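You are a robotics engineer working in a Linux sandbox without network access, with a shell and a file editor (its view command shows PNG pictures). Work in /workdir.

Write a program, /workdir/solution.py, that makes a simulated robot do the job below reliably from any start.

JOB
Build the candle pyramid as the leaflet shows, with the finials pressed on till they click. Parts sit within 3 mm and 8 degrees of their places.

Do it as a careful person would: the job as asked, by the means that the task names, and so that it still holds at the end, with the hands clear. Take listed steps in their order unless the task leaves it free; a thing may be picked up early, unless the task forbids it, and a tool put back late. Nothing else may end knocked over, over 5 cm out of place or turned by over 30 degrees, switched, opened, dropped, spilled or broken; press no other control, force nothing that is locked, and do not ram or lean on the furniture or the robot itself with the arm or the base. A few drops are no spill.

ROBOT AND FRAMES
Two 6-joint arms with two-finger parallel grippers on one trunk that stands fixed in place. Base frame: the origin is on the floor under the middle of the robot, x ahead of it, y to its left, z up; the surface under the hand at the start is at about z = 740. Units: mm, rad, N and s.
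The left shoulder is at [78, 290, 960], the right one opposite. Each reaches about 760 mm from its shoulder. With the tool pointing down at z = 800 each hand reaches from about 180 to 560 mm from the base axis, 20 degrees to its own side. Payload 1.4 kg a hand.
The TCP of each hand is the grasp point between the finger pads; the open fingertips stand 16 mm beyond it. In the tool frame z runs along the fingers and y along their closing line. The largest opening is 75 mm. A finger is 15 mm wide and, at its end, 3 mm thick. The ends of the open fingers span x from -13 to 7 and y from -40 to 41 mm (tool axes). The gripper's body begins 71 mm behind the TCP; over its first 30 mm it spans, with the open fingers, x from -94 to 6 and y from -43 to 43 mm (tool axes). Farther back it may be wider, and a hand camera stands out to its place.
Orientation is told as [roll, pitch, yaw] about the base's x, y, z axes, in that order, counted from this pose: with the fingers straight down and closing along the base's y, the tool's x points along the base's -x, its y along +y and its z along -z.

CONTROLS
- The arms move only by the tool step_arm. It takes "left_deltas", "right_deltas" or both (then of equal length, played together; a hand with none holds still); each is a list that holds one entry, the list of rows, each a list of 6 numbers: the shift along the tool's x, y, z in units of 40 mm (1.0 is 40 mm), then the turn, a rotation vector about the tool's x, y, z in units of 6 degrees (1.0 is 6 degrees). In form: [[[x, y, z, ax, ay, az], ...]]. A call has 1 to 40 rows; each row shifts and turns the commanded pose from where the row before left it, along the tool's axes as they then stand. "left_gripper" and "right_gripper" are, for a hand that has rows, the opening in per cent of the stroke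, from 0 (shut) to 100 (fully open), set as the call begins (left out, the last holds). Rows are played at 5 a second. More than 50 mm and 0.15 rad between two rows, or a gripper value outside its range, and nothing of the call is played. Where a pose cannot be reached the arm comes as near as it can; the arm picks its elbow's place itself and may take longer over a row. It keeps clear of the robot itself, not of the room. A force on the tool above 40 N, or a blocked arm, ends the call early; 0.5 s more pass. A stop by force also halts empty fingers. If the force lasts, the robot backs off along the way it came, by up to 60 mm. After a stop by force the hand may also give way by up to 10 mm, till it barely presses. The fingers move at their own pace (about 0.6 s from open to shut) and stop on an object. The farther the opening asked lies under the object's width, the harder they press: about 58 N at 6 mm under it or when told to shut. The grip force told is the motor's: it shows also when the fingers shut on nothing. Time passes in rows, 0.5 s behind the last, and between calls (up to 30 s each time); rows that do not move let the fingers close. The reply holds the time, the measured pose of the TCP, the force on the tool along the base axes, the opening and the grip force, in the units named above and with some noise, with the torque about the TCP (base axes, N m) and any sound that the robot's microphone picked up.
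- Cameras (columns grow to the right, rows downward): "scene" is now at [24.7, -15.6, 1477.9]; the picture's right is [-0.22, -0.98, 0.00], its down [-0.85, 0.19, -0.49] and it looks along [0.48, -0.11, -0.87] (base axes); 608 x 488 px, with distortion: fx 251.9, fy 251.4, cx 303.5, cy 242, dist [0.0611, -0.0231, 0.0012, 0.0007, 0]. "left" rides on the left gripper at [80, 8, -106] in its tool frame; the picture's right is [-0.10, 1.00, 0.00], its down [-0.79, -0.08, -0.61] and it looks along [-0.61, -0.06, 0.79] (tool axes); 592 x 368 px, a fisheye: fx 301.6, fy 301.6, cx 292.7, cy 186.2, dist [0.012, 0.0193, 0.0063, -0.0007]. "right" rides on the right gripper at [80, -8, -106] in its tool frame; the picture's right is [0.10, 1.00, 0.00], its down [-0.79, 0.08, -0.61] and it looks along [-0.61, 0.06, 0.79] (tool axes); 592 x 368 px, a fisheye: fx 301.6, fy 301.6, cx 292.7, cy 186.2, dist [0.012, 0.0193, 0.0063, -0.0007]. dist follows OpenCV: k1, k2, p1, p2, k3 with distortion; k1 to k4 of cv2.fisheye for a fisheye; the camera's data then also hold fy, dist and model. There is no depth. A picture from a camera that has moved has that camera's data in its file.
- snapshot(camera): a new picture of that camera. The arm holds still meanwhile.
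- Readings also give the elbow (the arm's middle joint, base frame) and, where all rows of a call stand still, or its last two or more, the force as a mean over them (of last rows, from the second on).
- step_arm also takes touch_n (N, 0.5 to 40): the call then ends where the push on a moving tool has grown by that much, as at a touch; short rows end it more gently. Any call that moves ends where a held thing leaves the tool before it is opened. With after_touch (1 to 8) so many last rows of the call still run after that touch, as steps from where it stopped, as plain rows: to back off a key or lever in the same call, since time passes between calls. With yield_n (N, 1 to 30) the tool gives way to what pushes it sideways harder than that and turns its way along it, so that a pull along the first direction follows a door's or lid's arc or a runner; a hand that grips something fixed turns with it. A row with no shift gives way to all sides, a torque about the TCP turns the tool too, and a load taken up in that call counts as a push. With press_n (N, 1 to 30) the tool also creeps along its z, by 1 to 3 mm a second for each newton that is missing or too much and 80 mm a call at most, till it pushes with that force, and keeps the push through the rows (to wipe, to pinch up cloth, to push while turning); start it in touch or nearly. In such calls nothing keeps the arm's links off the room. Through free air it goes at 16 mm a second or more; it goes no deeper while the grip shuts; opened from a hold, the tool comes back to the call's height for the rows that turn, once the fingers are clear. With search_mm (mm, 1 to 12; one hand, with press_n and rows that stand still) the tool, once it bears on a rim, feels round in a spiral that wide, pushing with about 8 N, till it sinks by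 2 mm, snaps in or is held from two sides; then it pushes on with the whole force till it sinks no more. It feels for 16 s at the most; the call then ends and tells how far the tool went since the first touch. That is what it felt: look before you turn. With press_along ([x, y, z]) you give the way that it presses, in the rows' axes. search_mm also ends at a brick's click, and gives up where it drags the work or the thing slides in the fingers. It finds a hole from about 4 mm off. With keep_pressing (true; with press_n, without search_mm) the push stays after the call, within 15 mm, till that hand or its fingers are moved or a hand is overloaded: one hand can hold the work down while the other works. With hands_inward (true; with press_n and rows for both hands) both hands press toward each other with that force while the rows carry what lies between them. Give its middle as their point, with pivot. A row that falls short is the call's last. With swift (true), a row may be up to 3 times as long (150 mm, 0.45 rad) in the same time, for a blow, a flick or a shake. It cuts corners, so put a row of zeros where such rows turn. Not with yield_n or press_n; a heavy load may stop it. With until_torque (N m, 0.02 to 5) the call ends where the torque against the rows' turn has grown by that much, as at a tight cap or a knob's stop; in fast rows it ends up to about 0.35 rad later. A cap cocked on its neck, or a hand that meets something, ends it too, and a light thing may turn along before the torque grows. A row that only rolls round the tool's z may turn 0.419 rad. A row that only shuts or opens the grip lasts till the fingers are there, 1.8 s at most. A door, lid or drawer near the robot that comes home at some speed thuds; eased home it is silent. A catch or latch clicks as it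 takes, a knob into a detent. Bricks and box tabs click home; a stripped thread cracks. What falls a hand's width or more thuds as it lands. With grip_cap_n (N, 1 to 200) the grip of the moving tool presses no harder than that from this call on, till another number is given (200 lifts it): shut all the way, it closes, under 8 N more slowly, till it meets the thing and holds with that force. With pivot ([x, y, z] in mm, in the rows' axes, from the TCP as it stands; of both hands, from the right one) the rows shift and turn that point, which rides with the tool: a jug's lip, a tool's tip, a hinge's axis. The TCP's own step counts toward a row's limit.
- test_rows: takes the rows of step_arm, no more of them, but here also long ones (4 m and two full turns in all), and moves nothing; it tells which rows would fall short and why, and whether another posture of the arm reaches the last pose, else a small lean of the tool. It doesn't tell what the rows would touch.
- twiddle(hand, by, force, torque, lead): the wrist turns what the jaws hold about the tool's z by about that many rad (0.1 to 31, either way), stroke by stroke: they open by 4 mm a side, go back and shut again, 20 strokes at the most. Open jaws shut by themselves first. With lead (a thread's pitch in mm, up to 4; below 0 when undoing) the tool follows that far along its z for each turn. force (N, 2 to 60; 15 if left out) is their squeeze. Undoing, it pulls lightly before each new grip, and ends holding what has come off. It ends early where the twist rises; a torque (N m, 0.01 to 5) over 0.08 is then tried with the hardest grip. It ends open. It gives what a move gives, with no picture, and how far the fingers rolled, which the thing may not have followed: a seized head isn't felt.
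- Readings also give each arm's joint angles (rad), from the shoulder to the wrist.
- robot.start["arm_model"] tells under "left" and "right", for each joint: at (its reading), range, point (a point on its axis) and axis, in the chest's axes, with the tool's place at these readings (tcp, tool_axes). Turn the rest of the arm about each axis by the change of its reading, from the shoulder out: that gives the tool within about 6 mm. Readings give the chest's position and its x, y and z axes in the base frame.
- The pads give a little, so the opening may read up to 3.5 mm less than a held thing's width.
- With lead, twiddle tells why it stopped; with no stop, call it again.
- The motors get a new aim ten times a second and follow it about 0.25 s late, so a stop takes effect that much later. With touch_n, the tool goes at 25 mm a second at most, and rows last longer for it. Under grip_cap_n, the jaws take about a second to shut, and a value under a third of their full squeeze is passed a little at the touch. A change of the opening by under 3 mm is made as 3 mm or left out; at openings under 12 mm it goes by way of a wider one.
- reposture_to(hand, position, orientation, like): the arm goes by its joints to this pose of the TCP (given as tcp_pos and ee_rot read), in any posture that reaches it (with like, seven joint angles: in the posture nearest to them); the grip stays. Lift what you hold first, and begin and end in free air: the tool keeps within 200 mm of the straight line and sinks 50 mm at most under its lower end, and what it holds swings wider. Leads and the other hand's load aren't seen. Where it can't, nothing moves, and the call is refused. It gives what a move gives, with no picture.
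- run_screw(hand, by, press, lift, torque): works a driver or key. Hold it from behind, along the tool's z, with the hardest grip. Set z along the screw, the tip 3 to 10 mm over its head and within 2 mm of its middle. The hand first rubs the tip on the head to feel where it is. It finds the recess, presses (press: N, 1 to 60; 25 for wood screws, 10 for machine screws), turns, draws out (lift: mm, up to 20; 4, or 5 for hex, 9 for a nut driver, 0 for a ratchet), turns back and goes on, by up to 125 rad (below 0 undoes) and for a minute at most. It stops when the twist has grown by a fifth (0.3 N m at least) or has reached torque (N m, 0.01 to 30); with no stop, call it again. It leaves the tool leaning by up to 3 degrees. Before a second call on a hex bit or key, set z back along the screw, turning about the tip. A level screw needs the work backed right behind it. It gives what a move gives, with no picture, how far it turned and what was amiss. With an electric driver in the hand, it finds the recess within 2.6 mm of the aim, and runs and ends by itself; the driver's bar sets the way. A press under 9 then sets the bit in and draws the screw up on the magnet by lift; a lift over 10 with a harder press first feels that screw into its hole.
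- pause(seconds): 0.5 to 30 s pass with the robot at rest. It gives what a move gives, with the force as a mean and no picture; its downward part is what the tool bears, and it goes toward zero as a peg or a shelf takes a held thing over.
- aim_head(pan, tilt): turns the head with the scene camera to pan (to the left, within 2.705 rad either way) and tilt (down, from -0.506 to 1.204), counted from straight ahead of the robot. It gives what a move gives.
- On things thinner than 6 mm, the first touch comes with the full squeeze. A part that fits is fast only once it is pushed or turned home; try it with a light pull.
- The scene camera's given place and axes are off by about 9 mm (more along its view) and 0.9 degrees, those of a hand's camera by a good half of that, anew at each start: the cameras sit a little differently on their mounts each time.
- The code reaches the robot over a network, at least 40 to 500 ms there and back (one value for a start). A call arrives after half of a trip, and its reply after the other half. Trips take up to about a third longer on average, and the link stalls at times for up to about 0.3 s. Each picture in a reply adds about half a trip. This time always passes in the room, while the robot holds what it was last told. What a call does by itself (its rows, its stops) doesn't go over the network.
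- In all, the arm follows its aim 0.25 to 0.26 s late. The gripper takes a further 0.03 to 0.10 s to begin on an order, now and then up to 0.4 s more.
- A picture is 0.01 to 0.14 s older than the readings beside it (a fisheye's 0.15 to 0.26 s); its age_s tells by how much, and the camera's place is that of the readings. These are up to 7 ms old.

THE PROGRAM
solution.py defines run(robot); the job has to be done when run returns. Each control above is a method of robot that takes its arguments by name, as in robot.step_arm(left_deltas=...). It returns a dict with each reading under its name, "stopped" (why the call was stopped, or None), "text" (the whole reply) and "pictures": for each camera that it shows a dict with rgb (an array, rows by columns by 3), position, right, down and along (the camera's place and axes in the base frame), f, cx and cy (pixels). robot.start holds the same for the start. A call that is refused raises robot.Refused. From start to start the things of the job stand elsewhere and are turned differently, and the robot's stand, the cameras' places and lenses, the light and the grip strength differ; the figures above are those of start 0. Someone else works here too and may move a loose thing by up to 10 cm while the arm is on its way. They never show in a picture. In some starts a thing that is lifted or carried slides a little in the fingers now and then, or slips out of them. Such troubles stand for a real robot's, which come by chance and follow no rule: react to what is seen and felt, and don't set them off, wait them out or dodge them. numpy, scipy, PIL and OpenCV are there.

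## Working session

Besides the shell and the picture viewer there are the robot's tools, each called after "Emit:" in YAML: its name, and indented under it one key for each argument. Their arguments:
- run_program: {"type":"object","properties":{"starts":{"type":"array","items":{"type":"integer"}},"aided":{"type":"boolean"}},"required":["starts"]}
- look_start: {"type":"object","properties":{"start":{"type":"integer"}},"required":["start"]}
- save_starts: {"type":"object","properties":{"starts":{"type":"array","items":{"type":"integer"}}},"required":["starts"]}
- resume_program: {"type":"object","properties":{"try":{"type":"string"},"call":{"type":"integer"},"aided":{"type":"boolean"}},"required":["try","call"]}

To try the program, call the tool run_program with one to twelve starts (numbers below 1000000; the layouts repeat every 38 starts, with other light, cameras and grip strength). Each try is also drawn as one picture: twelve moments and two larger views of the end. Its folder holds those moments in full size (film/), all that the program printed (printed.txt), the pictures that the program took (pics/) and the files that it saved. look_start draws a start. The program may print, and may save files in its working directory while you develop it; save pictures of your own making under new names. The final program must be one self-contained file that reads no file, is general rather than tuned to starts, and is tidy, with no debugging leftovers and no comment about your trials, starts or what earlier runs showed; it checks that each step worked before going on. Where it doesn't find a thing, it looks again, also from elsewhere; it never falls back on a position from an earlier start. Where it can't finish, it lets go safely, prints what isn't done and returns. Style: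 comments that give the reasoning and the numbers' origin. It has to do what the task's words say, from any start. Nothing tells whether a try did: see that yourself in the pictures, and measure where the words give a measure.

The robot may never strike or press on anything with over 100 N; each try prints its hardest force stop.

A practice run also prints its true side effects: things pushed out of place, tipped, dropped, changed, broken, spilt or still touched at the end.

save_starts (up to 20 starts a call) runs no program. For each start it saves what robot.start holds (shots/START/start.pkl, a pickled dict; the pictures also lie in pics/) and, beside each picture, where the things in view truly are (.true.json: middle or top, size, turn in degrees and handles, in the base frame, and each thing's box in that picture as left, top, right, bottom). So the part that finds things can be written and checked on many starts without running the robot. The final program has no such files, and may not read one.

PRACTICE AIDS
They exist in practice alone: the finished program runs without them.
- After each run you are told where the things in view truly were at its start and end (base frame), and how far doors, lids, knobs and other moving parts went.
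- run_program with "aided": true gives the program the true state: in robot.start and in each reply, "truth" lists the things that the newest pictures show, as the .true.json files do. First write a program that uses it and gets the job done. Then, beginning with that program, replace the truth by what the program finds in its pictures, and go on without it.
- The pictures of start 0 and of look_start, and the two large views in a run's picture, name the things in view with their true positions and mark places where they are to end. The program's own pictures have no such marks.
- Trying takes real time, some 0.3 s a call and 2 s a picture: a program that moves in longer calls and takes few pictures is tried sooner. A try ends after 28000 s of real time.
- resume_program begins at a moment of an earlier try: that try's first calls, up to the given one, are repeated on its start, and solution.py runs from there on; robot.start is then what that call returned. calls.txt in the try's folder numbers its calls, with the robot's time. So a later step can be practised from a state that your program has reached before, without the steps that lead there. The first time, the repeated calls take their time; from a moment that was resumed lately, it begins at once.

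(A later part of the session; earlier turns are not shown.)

```bash
cd /workdir && wc -l src/* && cat src/p1_frames.py src/p2_shapes.py
```

```text
   16 src/dev_rec.py
  160 src/p1_frames.py
  243 src/p2_shapes.py
  315 src/p3_vision.py
  243 src/p4_arm.py
  191 src/p5_survey.py
 1168 total
"""Builds the candle pyramid in the order of its leaflet.

The arms are soft and their readings are off by degrees, while the fits leave about a
millimetre. So the program first calibrates each arm on the pyramid's base, keeps a model
of every part, and lines each part up with its seat by fitting both outlines in the
pictures of the hands. Lengths are in mm and angles in rad, unless a name says degrees.
"""
import itertools

import cv2
import numpy as np
from scipy import ndimage
from scipy.optimize import least_squares
from scipy.spatial import ConvexHull, cKDTree
from scipy.spatial.transform import Rotation

TABLE = 740.0
UP = np.array([0.0, 0.0, 1.0])
DEG = np.pi / 180


class Trouble(Exception):
    """A step did not work; the text says what was seen or felt."""


# ---------------------------------------------------------------- frames

# Most of these take one pose or a whole array of them.

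def frame(position=(0, 0, 0), rotation=np.eye(3)):
    pose = np.zeros(np.broadcast_shapes(np.shape(position)[:-1], rotation.shape[:-2]) + (4, 4))
    pose[..., :3, :3], pose[..., :3, 3], pose[..., 3, 3] = rotation, position, 1
    return pose


def turn(vector):
    return cv2.Rodrigues(np.array(vector, float))[0]


def turn_in_plane(i, j, angle):
    rotation = np.zeros(np.shape(angle) + (3, 3)) + np.eye(3)
    rotation[..., i, i] = rotation[..., j, j] = np.cos(angle)
    rotation[..., j, i], rotation[..., i, j] = np.sin(angle), -np.sin(angle)
    return rotation


def turn_x(angle):
    return turn_in_plane(1, 2, angle)


def turn_y(angle):
    return turn_in_plane(2, 0, angle)


def turn_z(angle):
    return turn_in_plane(0, 1, angle)


def turn_vector(rotation):
    return Rotation.from_matrix(rotation).as_rotvec()


def turn_between(a, b):
    """The shortest turn that takes direction a to direction b."""
    axis = np.cross(a, b)
    sine = np.linalg.norm(axis)
    return turn(axis / (sine + 1e-12) * np.arctan2(sine, a @ b))


def twist(vector):
    return frame(vector[:3], turn(vector[3:]))


def twist_of(pose):
    return np.concatenate([pose[..., :3, 3], turn_vector(pose[..., :3, :3])], -1)


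def inverse(pose):
    back = pose[..., :3, :3].swapaxes(-1, -2)
    return frame(-(back @ pose[..., :3, 3:])[..., 0], back)


def moved(pose, points):
    """The points under one pose, or a list of points under each of many poses."""
    shift = pose[:3, 3] if pose.ndim == 2 else pose[..., None, :3, 3]
    return points @ pose[..., :3, :3].swapaxes(-1, -2) + shift


def shifted(pose, shift):
    return frame(pose[..., :3, 3] + shift, pose[..., :3, :3])


def adjoint(pose):
    """Takes a small twist from a pose's own axes to those that the pose is given in."""
    rotation = pose[:3, :3]
    return np.block([[rotation, np.cross(pose[:3, 3], rotation.T).T], [np.zeros((3, 3)), rotation]])


def unit(vectors):
    return vectors / (np.linalg.norm(vectors, axis=-1, keepdims=True) + 1e-12)


def level(angle):
    """The level direction (or directions) of that bearing."""
    return np.stack([np.cos(angle), np.sin(angle), 0 * angle], -1)


def bearing(vector):
    return np.arctan2(vector[..., 1], vector[..., 0])


def wrapped(angle, period=2 * np.pi):
    return (angle + period / 2) % period - period / 2


def tilt_of(pose):
    return np.arccos(np.clip(pose[2, 2], -1, 1))


def attitude(heading, lean):
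    """Tool axes with a level closing line and the fingers leaning toward the heading."""
    return turn_z(heading) @ turn_y(-lean) @ np.diag([-1.0, 1.0, -1.0])


def sigmas(across, up, tilt, spin):
    """One sigma of a pose: level and upright shift in mm, tilt and spin in degrees."""
    return np.array([across, across, up, tilt * DEG, tilt * DEG, spin * DEG])


FIXED = np.zeros(6)


class Node:
    """A pose within its parent's, with the slack (one sigma, parent's axes) that a look may take up."""

    def __init__(self, local, slack, parent=None):
        self.local, self.slack, self.parent = local, np.array(slack, float), parent

    @property
    def pose(self):
        return self.local if self.parent is None else self.parent.pose @ self.local

    @property
    def place(self):
        return self.pose[:3, 3].copy()

    def chain(self):
        return [self] + (self.parent.chain() if self.parent else [])

    def hang(self, parent, pose, slack):
        self.parent, self.slack = parent, np.array(slack, float)
        self.local = pose if parent is None else inverse(parent.pose) @ pose

    def adjust(self, step):
        self.local = frame(self.local[:3, 3] + step[:3], turn(step[3:]) @ self.local[:3, :3])

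    def slack_frame(self):
        return frame(self.place, self.parent.pose[:3, :3] if self.parent else np.eye(3))


# ---------------------------------------------------------------- shapes

# Each colour as log(red / green), log(blue / green) and log(brightness), counted from the
# bench's green, then the spread of each. They were sampled on the parts in pictures.
COLOURS = {
    "bench": (0.00, 0.00, -0.15, 0.05, 0.06, 0.55),
    "maple": (0.24, -0.08, 0.40, 0.05, 0.06, 0.40),
    "beech": (0.32, -0.14, 0.30, 0.05, 0.06, 0.40),
    "cherry": (0.59, -0.19, 0.00, 0.10, 0.08, 0.40),
    "walnut": (0.34, -0.04, -0.30, 0.08, 0.06, 0.35),
    "red": (1.05, 0.00, -0.25, 0.20, 0.12, 0.45),
    "fir": (-0.24, -0.28, -0.25, 0.12, 0.10, 0.45),
    "brass": (0.40, -0.48, -0.15, 0.09, 0.18, 0.50),
    "steel": (0.19, 0.02, -0.05, 0.05, 0.07, 0.50),
    "hand": (0.17, 0.08, -0.50, 0.07, 0.07, 0.50),
    "paper": (0.19, 0.07, 0.65, 0.04, 0.06, 0.30),
}
COLOUR_NAMES = list(COLOURS)


class Lathe:
    """A turned solid, upright at (x, y), from its profile of (height, radius) pairs."""

    def __init__(self, colour, profile, at=(0, 0)):
        self.colour, self.at = colour, np.array([at[0], at[1], 0.0])
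        closed = np.array([(profile[0][0], 0)] + profile + [(profile[-1][0], 0)], float)
        self.z, self.r = closed.T
        self.rise, self.flare = np.diff(self.z), np.diff(self.r)
        self.walls = np.flatnonzero(self.rise > 0)

    def outline(self, eye, spacing):
        """Points of the outline as seen from the eye, with tangents and outward directions."""
        eye = eye - self.at
        normals = unit(np.c_[self.rise, -self.flare])
        for i in self.walls:
            # Rays graze a cone where cos(angle from the eye) = its radius at eye level / distance.
            cosine = (self.r[i] + self.flare[i] / self.rise[i] * (eye[2] - self.z[i])) / np.hypot(*eye[:2])
            count = round(np.hypot(self.rise[i], self.flare[i]) / spacing)
            if abs(cosine) < 1 and count:
                share = (np.arange(count)[:, None] + 0.5) / count
                for out in level(bearing(eye) + np.arccos(cosine) * np.array([-1, 1])):
                    along = out * self.flare[i] + UP * self.rise[i]
                    yield self.at + out * self.r[i] + UP * self.z[i] + share * along, along, out
        for i in range(1, len(self.z) - 1):
            below, above = normals[i - 1], normals[i]
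            if below[0] * above[1] - below[1] * above[0] > 0.05:
                out = ring_directions(self.r[i], spacing)
                points = out * self.r[i] + UP * self.z[i]
                sight = np.c_[((eye - points) * out).sum(1), eye[2] - points[:, 2]]
                rim = (sight @ below) * (sight @ above) < 0
                mean = below + above
                yield self.at + points[rim], np.cross(UP, out[rim]), out[rim] * mean[0] + UP * mean[1]

    def hides(self, points, eye, margin):
        """Which of the points lie behind or in the solid, grown by the margin."""
        i = self.walls
        start, ray = (points - self.at)[:, None], (eye - points)[:, None] + 1e-9
        pad = max(margin, -0.05)
        ends = np.stack([self.z[i] - pad - start[..., 2], self.z[i + 1] + pad - start[..., 2]]) / ray[..., 2]
        first, last = np.maximum(ends.min(0), 0), np.minimum(ends.max(0), 1)
        slope = self.flare[i] / self.rise[i]
        radius, growth = self.r[i] + margin + slope * (start[..., 2] - self.z[i]), slope * ray[..., 2]
        a = (ray[..., :2] ** 2).sum(-1) - growth ** 2
        b = (start * ray)[..., :2].sum(-1) - radius * growth
        t = np.stack([first, last, np.clip(-b / (a + 1e-9), first, last)])
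        widest = np.maximum(self.r[i], self.r[i + 1]) + margin
        off_axis = np.hypot(start[..., 0] + t * ray[..., 0], start[..., 1] + t * ray[..., 1])
        return ((off_axis < np.minimum(radius + t * growth, widest)).any(0) & (first < last)).any(1)

    def distance(self, points):
        i = self.walls
        points = points - self.at
        out = np.hypot(points[:, :1], points[:, 1:2]) - np.maximum(self.r[i], self.r[i + 1])
        beyond = np.maximum(self.z[i] - points[:, 2:], points[:, 2:] - self.z[i + 1])
        return np.where((out > 0) & (beyond > 0), np.hypot(out, beyond), np.maximum(out, beyond)).min(1)

    def skin(self, spacing):
        heights = np.unique(np.r_[self.z, np.arange(self.z[0], self.z[-1], spacing)])
        rings = list(zip(self.z, self.r)) + list(zip(heights, np.interp(heights, self.z, self.r)))
        rings += [(self.z[0], r) for r in np.arange(spacing, self.r[1], spacing)]
        return self.at + np.vstack([ring_directions(r, spacing, 6) * r + UP * z for z, r in set(rings)])


def ring_directions(radius, spacing, fewest=14):
    count = int(np.clip(2 * np.pi * radius / spacing, fewest, 90))
    return level(np.arange(count) * 2 * np.pi / count)


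class Block:
    """The convex solid around some corners. Each seam lists corners where it merges into another."""

    def __init__(self, colour, corners, seams=()):
        self.colour, self.corners = colour, np.array(corners, float)
        hull = ConvexHull(self.corners)
        self.normals, self.offsets, self.faces = hull.equations[:, :3], hull.equations[:, 3], hull.simplices
        edges = [(f, g, *np.delete(self.faces[f], k)) for (f, k), g in np.ndenumerate(hull.neighbors) if f < g]
        self.edges = np.array([edge for edge in edges if not any(set(edge[2:]) <= set(seam) for seam in seams)])

    def outline(self, eye, spacing):
        facing = self.normals @ eye + self.offsets > 0
        for f, g, a, b in self.edges[facing[self.edges[:, 0]] != facing[self.edges[:, 1]]]:
            along = self.corners[b] - self.corners[a]
            count = round(np.linalg.norm(along) / spacing / 2)
            share = (np.arange(count)[:, None] + 0.5) / max(count, 1)
            yield self.corners[a] + share * along, along, self.normals[f] + self.normals[g]

    def hides(self, points, eye, margin):
        height = points @ self.normals.T + self.offsets - margin
        rate = (eye - points) @ self.normals.T + 1e-12
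        first = np.where(rate < 0, -height / rate, 0).max(1).clip(0)
        return first < np.where(rate > 0, -height / rate, 1).min(1).clip(None, 1)

    def distance(self, points):
        return (points @ self.normals.T + self.offsets).max(1)

    def skin(self, spacing):
        points = []
        for a, b, c in self.corners[self.faces]:
            n = int(2 * max(np.linalg.norm([b - a, c - a], axis=1)) / spacing) + 1
            points += [a + (b - a) * i / n + (c - a) * j / n for i in range(n + 1) for j in range(n + 1 - i)]
        points = np.array(points)
        return np.r_[self.corners, points[np.unique(points // spacing, axis=0, return_index=True)[1]]]


def box(colour, xs, ys, zs):
    return Block(colour, list(itertools.product(xs, ys, zs)))


class Hole:
    """The mouth of a hole in a level face of the given colour."""

    def __init__(self, colour, centre, radius):
        self.colour, self.centre, self.radius = colour, np.array(centre, float), radius

    def outline(self, eye, spacing):
        if unit(eye - self.centre)[2] > 0.25:
            out = ring_directions(self.radius, spacing)
            yield self.centre + out * self.radius, np.cross(UP, out), -out


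class Shape:
    """Solids and holes in a part's own frame: the origin under its foot, z along its axis.

    It looks the same so many times (repeats) in a turn about z, or at any angle if that is 0.
    If it can lie on its side, lying is how many degrees its axis then is from upright.
    """

    def __init__(self, name, solids, holes=(), repeats=0, lying=0):
        self.name, self.solids, self.holes, self.repeats, self.lying = name, solids, list(holes), repeats, lying * DEG
        self.skins = [solid.skin(9.0) for solid in solids]
        self.skin = np.vstack(self.skins)
        self.height = self.skin[:, 2].max()
        self.radius = np.hypot(*self.skin[:, :2].T).max()
        self.middle = (self.skin.min(0) + self.skin.max(0)) / 2
        self.reach = np.linalg.norm(self.skin - self.middle, axis=1).max()

    def outline(self, eye, spacing):
        """Rows of point, tangent, outward direction and the number of the colour inside."""
        rows = [np.zeros((0, 10))]
        for piece in self.solids + self.holes:
            for vectors in piece.outline(eye, spacing):
                colour = np.full((len(vectors[0]), 1), COLOUR_NAMES.index(piece.colour))
                rows.append(np.hstack([*np.broadcast_arrays(*vectors), colour]))
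        rows = np.vstack(rows)
        return rows[~self.hides(rows[:, :3], eye, -0.3)]

    def hides(self, points, eye, margin):
        return np.any([solid.hides(points, eye, margin) for solid in self.solids], axis=0)

    def distance(self, points):
        return np.min([solid.distance(points) for solid in self.solids], axis=0)

    def resting(self, tilt=0.0, height=0.0):
        """Its pose at that tilt on a level face, with its middle over the origin."""
        rotation = turn_y(tilt)
        return frame([-(rotation @ self.middle)[0], 0, height - (self.skin @ rotation[2]).min()], rotation)


def four(radius, degrees, height=0.0):
    return level((degrees + 90 * np.arange(4)) * DEG) * radius + UP * height


def vane(angle):
    outline = [(17, 5.3), (71.4, 17.2), (84.8, 10.1)]
    corners = np.array([(x, side * y, z) for x, y in outline for side in (-1, 1) for z in (-1, 1)])
    return Block("maple", moved(frame(UP * 14.2, turn_z(angle) @ turn_x(30 * DEG)), corners))


# The parts were measured by fitting these outlines to many close pictures, and with the gripper.
PILLAR_HOLES, CUPS, TREE_HOLES = four(58, 45, 20), four(80, 0, 31), four(30, 0, 8)
BASE = Shape("base", [Lathe("walnut", [(0, 92.5), (1.5, 95), (5.2, 95), (10.3, 91.7), (12.7, 93.7), (19.2, 93.7), (20, 92)]),
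                      Lathe("brass", [(20, 15.9), (23.2, 15.9), (23.2, 2.8), (30, 2.8), (31, 2)])]
             + [Lathe("brass", [(20, 10.25), (30.5, 10.25)], cup) for cup in CUPS],
             [Hole("walnut", hole, 5.2) for hole in PILLAR_HOLES], repeats=4)
TURNTABLE = Shape("turntable", [Lathe("maple", [(0, 42.6), (1, 42.9), (7.8, 42.9), (7.8, 8.9), (25.8, 8.9), (26.8, 8.3)])],
                  [Hole("maple", hole, 3.2) for hole in [*TREE_HOLES, UP * 26.8]], repeats=4)
CROWN = Shape("crown", [Lathe("cherry", [(0, 65.1), (6.2, 70.1), (7, 70.1), (9, 68.6), (9, 15.8), (25, 15.8)])],
              [Hole("cherry", hole, 4.2) for hole in four(58, 45, 9)] + [Hole("cherry", UP * 25, 3.5)], repeats=4)
WHEEL = Shape("vane wheel", [Lathe("cherry", [(0, 16.8), (22.8, 16.8), (26.8, 8.9), (42, 8.9), (46, 6.6)])]
              + [vane(45 * DEG * k) for k in range(8)], repeats=8)
PILLAR = Shape("pillar", [Lathe("maple", [
    (0, 4), (1, 5), (12, 5), (12, 9), (23.1, 9), (27.2, 6.6), (30.1, 8.1), (34.8, 6.4), (46, 8.7), (55.6, 9), (79, 7.2),
    (98.2, 5.9), (102.8, 8), (106.5, 5.8), (110.8, 9), (122, 9), (122, 4), (138, 4), (139, 3)])], lying=90)
CANDLE = Shape("candle", [Lathe("red", [(0, 6.3), (1, 6.95), (57.8, 6.95), (62.2, 4.7), (65.7, 1.1)])], lying=90)
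TREE = Shape("tree", [Lathe("maple", [(0, 2.4), (0.7, 3), (7.2, 3)]), Lathe("fir", [
    (7.2, 5.5), (12.4, 10.4), (21.3, 10.4), (28.6, 6.7), (29.5, 9), (40, 4.3), (40.4, 6.4), (54.3, 0.8)])], lying=101)
FINIAL = Shape("finial", [Lathe("walnut", [
    (0, 8.8), (10.6, 8.8), (13.5, 5.5), (17.4, 7.7), (21.8, 7.9), (26.7, 5.1), (30.8, 1.2)])], lying=95)
SHAFT = Shape("fan shaft", [Lathe("steel", [(0, 2.3), (0.8, 2.95), (128.4, 2.95)]),
                            Lathe("walnut", [(128.4, 5.7), (130.4, 7.9), (147.2, 7.9), (148.6, 6.9)]),
                            Lathe("steel", [(148.6, 2.95), (161.2, 2.95), (162, 2.3)])], lying=88)
WIDE_RACK = Shape("wide rack", [box("beech", (-50.5, 50.5), (-95.7, 95.7), (0, 25))], repeats=2)
LONG_RACK = Shape("long rack", [box("beech", (-22.6, 22.6), (-118.5, 118.5), (0, 25))], repeats=2)
LEAFLET = Shape("leaflet", [Block("paper", [(x + back, y, z) for x, z in ((0, 0), (111, 275)) for y in (-210, 210)
                                            for back in (0, 3)])], repeats=1)
SLEEVE = Shape("sleeve", [Lathe("brass", [(25, 5), (51, 5)])])


def finger(side):
    """A finger with its pad at y = 0: cross-sections from its tip on, and the web behind them."""
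    cuts = np.array([[(6.8, 0, 16), (6.8, 2.6, 16), (-4.2, 0, 16), (-4.2, 2.6, 16)],
                     [(6.7, 0.8, -10.6), (6.7, 7.5, -10.6), (-17.5, 0, 1.6), (-17.5, 7, 1.6)],
                     [(7, 1, -52.4), (7, 22.5, -47.1), (-48.5, 2.2, -32.7), (-48.5, 15, -32.7)],
                     [(7, 1, -70), (8.3, 25, -70), (-48, 1, -70), (-48, 25, -70)]]) * [1, side, 1]
    web = np.array([(-93, 3, -49), (-93, 14, -49), (-94, 3, -70), (-94, 25, -70)]) * [1, side, 1]
    return ([Block("hand", np.r_[cuts[k], cuts[k + 1]], [range(4 * (k > 0)), range(4, 8)]) for k in range(3)]
            + [Block("hand", np.r_[cuts[2, 2:], cuts[3, 2:], web], [range(4)])])


FINGERS = [Shape("finger", finger(side)) for side in (-1, 1)]
PALM = Shape("palm", [box("hand", (-97, 9), (-48, 48), (-90, -61))])


class Thing(Node):
    def __init__(self, shape, local, slack, parent=None):
        super().__init__(local, slack, parent)
        self.shape = shape

    @property
    def middle(self):
        return moved(self.pose, self.shape.middle)
```

```bash
cd /workdir && cat src/p3_vision.py
```

```text
# ---------------------------------------------------------------- pictures

def sample(image, pixels):
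    """The image between its pixels, at an array of (column, row) pairs with three axes."""
    return cv2.remap(image, pixels.astype(np.float32), None, cv2.INTER_CUBIC, borderMode=cv2.BORDER_REPLICATE)


class View(Node):
    """One picture, as a node at its camera. Its screens are the hands, as they stood at the time."""

    def __init__(self, picture, local, slack, parent=None):
        super().__init__(local, slack, parent)
        self.rgb = np.asarray(picture["rgb"], np.uint8)
        self.size = np.array(self.rgb.shape[1::-1])
        self.focal = np.array([picture["f"], picture.get("fy", picture["f"])])
        self.centre = np.array([picture["cx"], picture["cy"]])
        self.lens, self.fisheye = picture["dist"], picture["model"] == "fisheye"
        self.bench, self.screens = np.array([-0.14, -0.17, 4.35]), []

    def screen_with(self, things):
        self.screens = [Thing(thing.shape, inverse(self.pose) @ thing.pose, FIXED, self) for thing in things]

    def clear_of(self, things):
        """A mask of the pixels that none of the things covers."""
        mask = np.ones(self.rgb.shape[:2], np.uint8)
        for thing in things:
            pose = inverse(self.pose) @ thing.pose
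            for points in thing.shape.skins:
                points = moved(pose, points)
                if (points[:, 2] > 0).sum() > 2:
                    cv2.fillConvexPoly(mask, cv2.convexHull(np.int32(self.pixels(points[points[:, 2] > 0]) + 0.5)), 0)
        return cv2.erode(mask, np.ones((5, 5)), borderValue=0)

    def pixels(self, points):
        """Where points, given in the camera's frame, are in the picture."""
        k = self.lens
        if self.fisheye:
            off_axis = np.hypot(points[..., 0], points[..., 1]) + 1e-9
            angle = np.arctan2(off_axis, points[..., 2]).clip(None, 1.6)
            u = angle ** 2
            flat = points[..., :2] * (angle * np.polyval([*k[::-1], 1], u) / off_axis)[..., None]
        else:
            x, y = np.moveaxis(points[..., :2] / points[..., 2:].clip(1), -1, 0)
            u = (x * x + y * y).clip(None, 3.5)
            gain = np.polyval([k[4], k[1], k[0], 1], u)
            flat = np.stack([x * gain + 2 * k[2] * x * y + k[3] * (u + 2 * x * x),
                             y * gain + 2 * k[3] * x * y + k[2] * (u + 2 * y * y)], -1)
        return flat * self.focal + self.centre

    def project(self, points):
        return self.pixels(moved(inverse(self.pose), points))

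    def shows(self, pixels, border=3):
        return ((pixels > border) & (pixels < self.size - 1 - border)).all(-1)

    def tints(self):
        red, green, blue = cv2.split(cv2.GaussianBlur(self.rgb.astype(np.float32), (0, 0), 0.8) + 3)
        return np.log(cv2.merge([red / green, blue / green, (red + green + blue) / 3]))

    def balance(self, bench):
        """Finds the bench's tint in this picture, starting from the one that is given."""
        tints = self.tints()[::4, ::4].reshape(-1, 3)
        self.bench = np.array(bench)
        for width in (0.10, 0.06, 0.04):
            near = np.linalg.norm(tints[:, :2] - self.bench[:2], axis=1) < width
            if near.mean() > 0.02:
                self.bench = np.r_[np.median(tints[near, :2], 0), np.percentile(tints[near, 2], 70)]

    def likeness(self, colour, tints=None):
        """How well each pixel goes with the colour, from 0 to 1."""
        model = np.float32(COLOURS[colour])
        off = ((self.tints() if tints is None else tints) - np.float32(self.bench) - model[:3]) / model[3:]
        return 1 / (1 + ((off * off).sum(-1) / 6) ** 3)

    def contrast(self):
        """Brightness and two colour differences, since shading changes the latter less."""
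        mix = np.float32([[1 / 3, 1 / 3, 1 / 3], [1, -1, 0], [0.35, 0.35, -0.7]])
        return cv2.GaussianBlur(cv2.transform(self.rgb.astype(np.float32), mix), (0, 0), 0.6)


class Fit:
    """Lays a shape's outline over the edges in a picture.

    It leaves the pose in the camera's frame, the information matrix of that pose, and the
    quality: about the share of the outline that has an edge with the right colour inside.
    """
    EDGE_NOISE = 0.7    # px; well over one edge's scatter, as neighbouring points err alike
    FEWEST = 12

    def __init__(self, view, shape, guess, covariance, screens):
        self.view, self.shape, self.guess, self.pose, self.screens = view, shape, guess, guess, screens
        self.contrast, self.tints = view.contrast(), view.tints()
        self.covariance = covariance + 1e-10 * np.eye(6)
        self.information, self.pull = np.zeros((6, 6)), np.zeros(6)
        self.quality = self.edges = self.filled = 0.0
        if self.draw() and self.search(1.0) > 6 and self.draw():
            self.search(0.25)
        for reach in (3.0, 2.0, 1.5):
            if not self.draw():
                return
            self.refine(reach)

    def draw(self):
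        """Works out the visible outline in pixels and how a twist of the shape moves it."""
        view, pose = self.view, self.pose
        spacing = 2.5 * np.linalg.norm(moved(pose, self.shape.middle)) / view.focal[0]
        rows = self.shape.outline(inverse(pose)[:3, 3], spacing)
        whole = max(len(rows), 1)
        rows = rows[view.shows(view.pixels(moved(pose, rows[:, :3])))]
        for shape, into in self.screens:
            rows = rows[~shape.hides(moved(into @ pose, rows[:, :3]), into[:3, 3], 1.0)]
        self.count, self.share = len(rows), len(rows) / whole
        points = rows[:, :3]
        self.pixels = view.pixels(moved(pose, points))
        by_shift = (view.pixels(moved(pose, points[:, None] + 0.01 * np.eye(3))) - self.pixels[:, None]) / 0.01
        by_shift = by_shift.transpose(0, 2, 1)
        self.flow = np.concatenate([by_shift, np.cross(points[:, None], by_shift)], -1)
        along, out = (np.einsum("nij,nj->ni", by_shift, rows[:, k:k + 3]) for k in (3, 6))
        across = unit(along[:, ::-1] * [1, -1])
        self.normals = across * np.sign((across * out).sum(1, keepdims=True))
        # Spinning a turned part about its own axis leaves its outline where it is.
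        self.flow[np.abs(np.cross(points, rows[:, 6:9])[:, 2]) < 1e-6, :, 5] = 0
        self.colours = rows[:, 9].astype(int)
        return self.count >= self.FEWEST

    def search(self, scale):
        """Tries many poses, ever closer around the best ones; returns how far in px it looked."""
        pick = slice(None, None, self.count // 160 + 1)
        pixels, normals, colours = self.pixels[pick], self.normals[pick], self.colours[pick]
        root = np.linalg.cholesky(self.covariance) * scale
        flow = self.flow[pick] @ root
        spread, axes = np.linalg.eigh(np.einsum("nij,nik->jk", flow, flow) / len(flow))
        spread, flow = np.sqrt(spread.clip(1e-9)), np.float32(flow @ axes)
        if spread.max() < 0.6:
            return 0
        low = np.maximum(pixels.min(0) - 4 * spread.max() - 8, 0).astype(int)
        high = np.minimum(pixels.max(0) + 4 * spread.max() + 8, self.view.size).astype(int)
        window = np.s_[low[1]:high[1], low[0]:high[0]]
        contrast = self.contrast[window]
        dx, dy = (cv2.Sobel(contrast, -1, *order, scale=1 / 8) for order in ((1, 0), (0, 1)))
        edges = [self.strength(np.linalg.norm(dx * np.float32(x) + dy * np.float32(y), axis=2), contrast[..., 0])
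                 for x, y, _ in level(np.arange(8) * np.pi / 8)]
        edges = [np.maximum(edge - 0.6 * edges[k - 4], 0) for k, edge in enumerate(edges)]
        kinds, kind = np.unique(colours, return_inverse=True)
        fills = [self.view.likeness(COLOUR_NAMES[k], self.tints[window]) for k in kinds]
        slant = np.round(bearing(normals) * 8 / np.pi).astype(int) % 8
        random = np.random.default_rng(0)
        best, blur, width = np.zeros((1, 6)), np.clip(spread.max() / 3, 1, 8), np.full(6, 1.4)
        while blur > 0.6:
            size = np.ones((int(blur) // 2 * 2 + 1,) * 2)
            maps = np.stack([cv2.GaussianBlur(cv2.dilate(edge, size), (0, 0), 0.7 * blur) for edge in edges]
                            + [cv2.GaussianBlur(fill, (0, 0), 0.7 * blur) for fill in fills])

            def read(layer, at):
                at = np.clip(at + np.float32(0.5 - low), 0, np.float32(high - low - 1)).astype(np.int32)
                return maps[layer, at[..., 1], at[..., 0]].mean(1)

            for _ in range(2):
                tries = np.r_[best, best[random.integers(len(best), size=600)] + random.normal(size=(600, 6)) * width]
                at = np.float32(pixels) + (flow @ np.float32(tries.T)).transpose(2, 0, 1)
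                step = np.float32(normals * (1 + 0.6 * blur))
                score = read(slant, at) + 0.8 * read(8 + kind, at - step) - 0.5 * read(8 + kind, at + step)
                best = tries[np.argsort(0.004 * (tries ** 2).sum(1) - score)[:8]]
                width = np.minimum(0.7 * blur / spread, 0.5)
            blur /= 1.8
        self.pose = self.pose @ twist(root @ axes @ (best[0] * (spread > 0.3)))
        return spread.max()

    @staticmethod
    def strength(slope, brightness):
        """From 0 to 1; half at a step per px of about three times the grain."""
        ratio = (slope / (1.5 + 0.03 * brightness)) ** 2
        return ratio / (1 + ratio)

    def refine(self, reach):
        """One robust least-squares step toward the nearest clear edges within the reach (px)."""
        offsets = np.arange(-4.5, 4.6, 0.5)
        spots = self.pixels[:, None] + offsets[:, None] * self.normals[:, None]
        sideways = (self.normals[:, ::-1] * [1, -1])[:, None]
        strips = np.mean([sample(self.contrast, spots + sideways * s) for s in (-0.9, 0, 0.9)], 0)
        slope = np.linalg.norm(strips[:, 2:] - strips[:, :-2], axis=2)
        before, here, after, offsets = slope[:, :-2], slope[:, 1:-1], slope[:, 2:], offsets[2:-2]
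        merit = here * ((here >= before) & (here > after)) * np.exp(-(offsets / reach) ** 2 / 2)
        peak = np.arange(self.count), merit.argmax(1)
        bend = np.minimum(before + after - 2 * here, -1e-6)
        self.gaps = offsets[peak[1]] + ((before - after) / bend)[peak].clip(-1, 1) / 4
        inside = sample(self.tints, (self.pixels + (self.gaps[:, None].clip(-1, 1) - 1.8) * self.normals)[:, None])[:, 0]
        fill = np.zeros(self.count)
        for k in np.unique(self.colours):
            fill[self.colours == k] = self.view.likeness(COLOUR_NAMES[k], inside[self.colours == k])
        clear = self.strength(here[peak], strips[:, 9, 0]) * (merit[peak] > 0)
        # A seventh unknown lets the whole outline swell, as blur and gloss make it do.
        rates = np.c_[np.einsum("ni,nij->nj", self.normals, self.flow), np.ones(self.count)]
        prior = np.zeros((7, 7))
        prior[:6, :6], prior[6, 6] = np.linalg.inv(self.covariance), 1 / 0.3 ** 2
        drift, step = np.r_[twist_of(inverse(self.guess) @ self.pose), 0], np.zeros(7)
        for _ in range(4):
            self.weights = clear * (0.3 + 0.7 * fill) / (1 + ((self.gaps - rates @ step) / (0.4 * reach)) ** 4)
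            weighted = rates.T * self.weights / self.EDGE_NOISE ** 2
            step = np.linalg.solve(weighted @ rates + prior, weighted @ self.gaps - prior @ drift)
        normal, pull = weighted @ rates, weighted @ (self.gaps - rates[:, :6] @ step[:6])
        swell = normal[:6, 6] / (normal[6, 6] + prior[6, 6])
        self.information, self.pull = normal[:6, :6] - np.outer(swell, normal[6, :6]), pull[:6] - swell * pull[6]
        self.pose = self.pose @ twist(step[:6])
        close = clear / (1 + (self.gaps - rates @ step) ** 4)
        self.edges, self.filled = close.mean(), fill.mean()
        self.quality = (close * (0.25 + 0.75 * fill)).mean()


def screens_of(view, thing, others):
    """What may hide some of the thing, each shape with the camera's pose in its frame."""
    eye, sight = view.place, thing.middle - view.place
    screens = []
    for other in others + view.screens:
        middle = other.middle - eye
        share = np.clip(middle @ sight / (sight @ sight), 0, 1)
        if other is not thing and np.linalg.norm(middle - share * sight) < other.shape.reach + share * thing.shape.reach:
            screens.append((other.shape, inverse(other.pose) @ view.pose))
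    return screens


def visible(view, thing, others):
    """The share of the thing that the view should show."""
    points = thing.shape.skin[::len(thing.shape.skin) // 30 + 1]
    points = moved(inverse(view.pose) @ thing.pose, points)
    seen = view.shows(view.pixels(points), 6)
    for shape, into in screens_of(view, thing, others) if seen.any() else ():
        seen &= ~shape.hides(moved(into, points), into[:3, 3], -0.5)
    return seen.mean()


GOOD = 0.42


def measure(pairs, others):
    """Fits each (view, thing) pair in turn and lets all nodes that they hang on take up the misfit.

    This is a Kalman filter over the nodes' slack. It returns the fits; poor ones change nothing.
    """
    nodes = list(dict.fromkeys(node for view, thing in pairs for node in view.chain() + thing.chain()))
    covariance = np.diag(np.concatenate([node.slack for node in nodes]) ** 2)
    fits = []
    for view, thing in pairs:
        into = inverse(thing.pose)
        rates = np.hstack([adjoint(into @ node.slack_frame()) * ((node in thing.chain()) - (node in view.chain()))
                           for node in nodes])
        spread = rates @ covariance @ rates.T
        fit = Fit(view, thing.shape, inverse(into @ view.pose), spread, screens_of(view, thing, others))
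        fits.append(fit)
        if fit.quality > GOOD:
            gain = covariance @ rates.T @ np.linalg.inv(np.eye(6) + fit.information @ spread)
            steps = gain @ (fit.information @ twist_of(inverse(fit.guess) @ fit.pose) + fit.pull)
            covariance = covariance - gain @ fit.information @ rates @ covariance
            covariance = (covariance + covariance.T) / 2
            for node, step in zip(nodes, steps.reshape(-1, 6)):
                node.adjust(step)
    return fits


GRID_STEP = 4.0
GRID = np.stack(np.meshgrid(np.arange(120, 900, GRID_STEP), np.arange(-520, 580, GRID_STEP), TABLE, indexing="ij"), -1)[:, :, 0]


def probes(shape, pose):
    """Points in a posed shape and points beside it, as rows of (point, number of its colour, weight)."""
    random = np.random.default_rng(0)
    points = random.uniform(shape.skin.min(0), shape.skin.max(0), (1500, 3))
    depths = np.array([solid.distance(points) for solid in shape.solids])
    within = np.flatnonzero(depths.min(0) < 0)[:40]
    colours = np.array([COLOUR_NAMES.index(solid.colour) for solid in shape.solids])[depths.argmin(0)[within]]
    inside, skin = moved(pose, points[within]), moved(pose, shape.skin)
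    around = random.uniform(skin.min(0) - 16, skin.max(0) + 16, (600, 3))[:, :2]
    around = around[np.abs(cKDTree(skin[:, :2]).query(around)[0] - 13) < 3][:40]
    nearest = cKDTree(inside[:, :2]).query(around, 8)[1][np.arange(len(around)), np.arange(len(around)) % 8]
    return np.r_[np.c_[inside, colours, np.full(len(inside), 1 / len(inside))],
                 np.c_[around, inside[nearest, 2], colours[nearest], np.full(len(around), -1 / len(around))]]


class Evidence:
    """How well several pictures agree on a colour in the space over the bench, known things left out."""

    def __init__(self, views, known):
        self.views, self.layers, self.likenesses = views, {}, {}
        self.masks = [np.float32(view.clear_of(view.screens + known)) for view in views]

    def slices(self, colour, height):
        """For each picture, over the grid at that height: the likeness where it is seen, and whether it is."""
        if colour not in self.likenesses:
            self.likenesses[colour] = [cv2.merge([view.likeness(colour) * mask, mask])
                                       for view, mask in zip(self.views, self.masks)]
        return np.array([cv2.remap(image, np.float32(view.project(GRID + UP * height)), None, cv2.INTER_LINEAR)
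                         for view, image in zip(self.views, self.likenesses[colour])])

    def layer(self, colour, height):
        if (colour, height) not in self.layers:
            total = self.slices(colour, height).sum(0)
            self.layers[colour, height] = total[..., 0] / (total[..., 1] + 0.1 * len(self.views))
        return self.layers[colour, height]

    def likely_poses(self, shape, rests):
        """The places where the colours go best with the shape in one of its resting poses, best first."""
        poses, scores = [], []
        for rest in rests:
            period = 360 if tilt_of(rest) > 0.1 else 360 // shape.repeats if shape.repeats == 2 else 1
            rows = probes(shape, rest)
            for rotation in turn_z(np.arange(0, period, 30 if shape.reach < 45 else 10) * DEG):
                cells = np.round(rows[:, :3] @ rotation.T / GRID_STEP).astype(int)[:, :2]
                poses.append(frame(rotation=rotation) @ rest)
                scores.append(sum(np.float32(weight) * np.roll(self.layer(COLOUR_NAMES[int(colour)], 10 * max(round(z / 10), 1) - 1),
                                                   -cell, (0, 1)) for cell, (z, colour, weight) in zip(cells, rows[:, 2:])))
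        best, which = np.max(scores, 0), np.argmax(scores, 0)
        peaks = np.argwhere((best == ndimage.maximum_filter(best, 7)) & (best > max(0.1, 0.3 * best.max())))
        return [(best[i, j], shifted(poses[which[i, j]], GRID[i, j])) for i, j in sorted(peaks, key=lambda at: -best[tuple(at)])]
```

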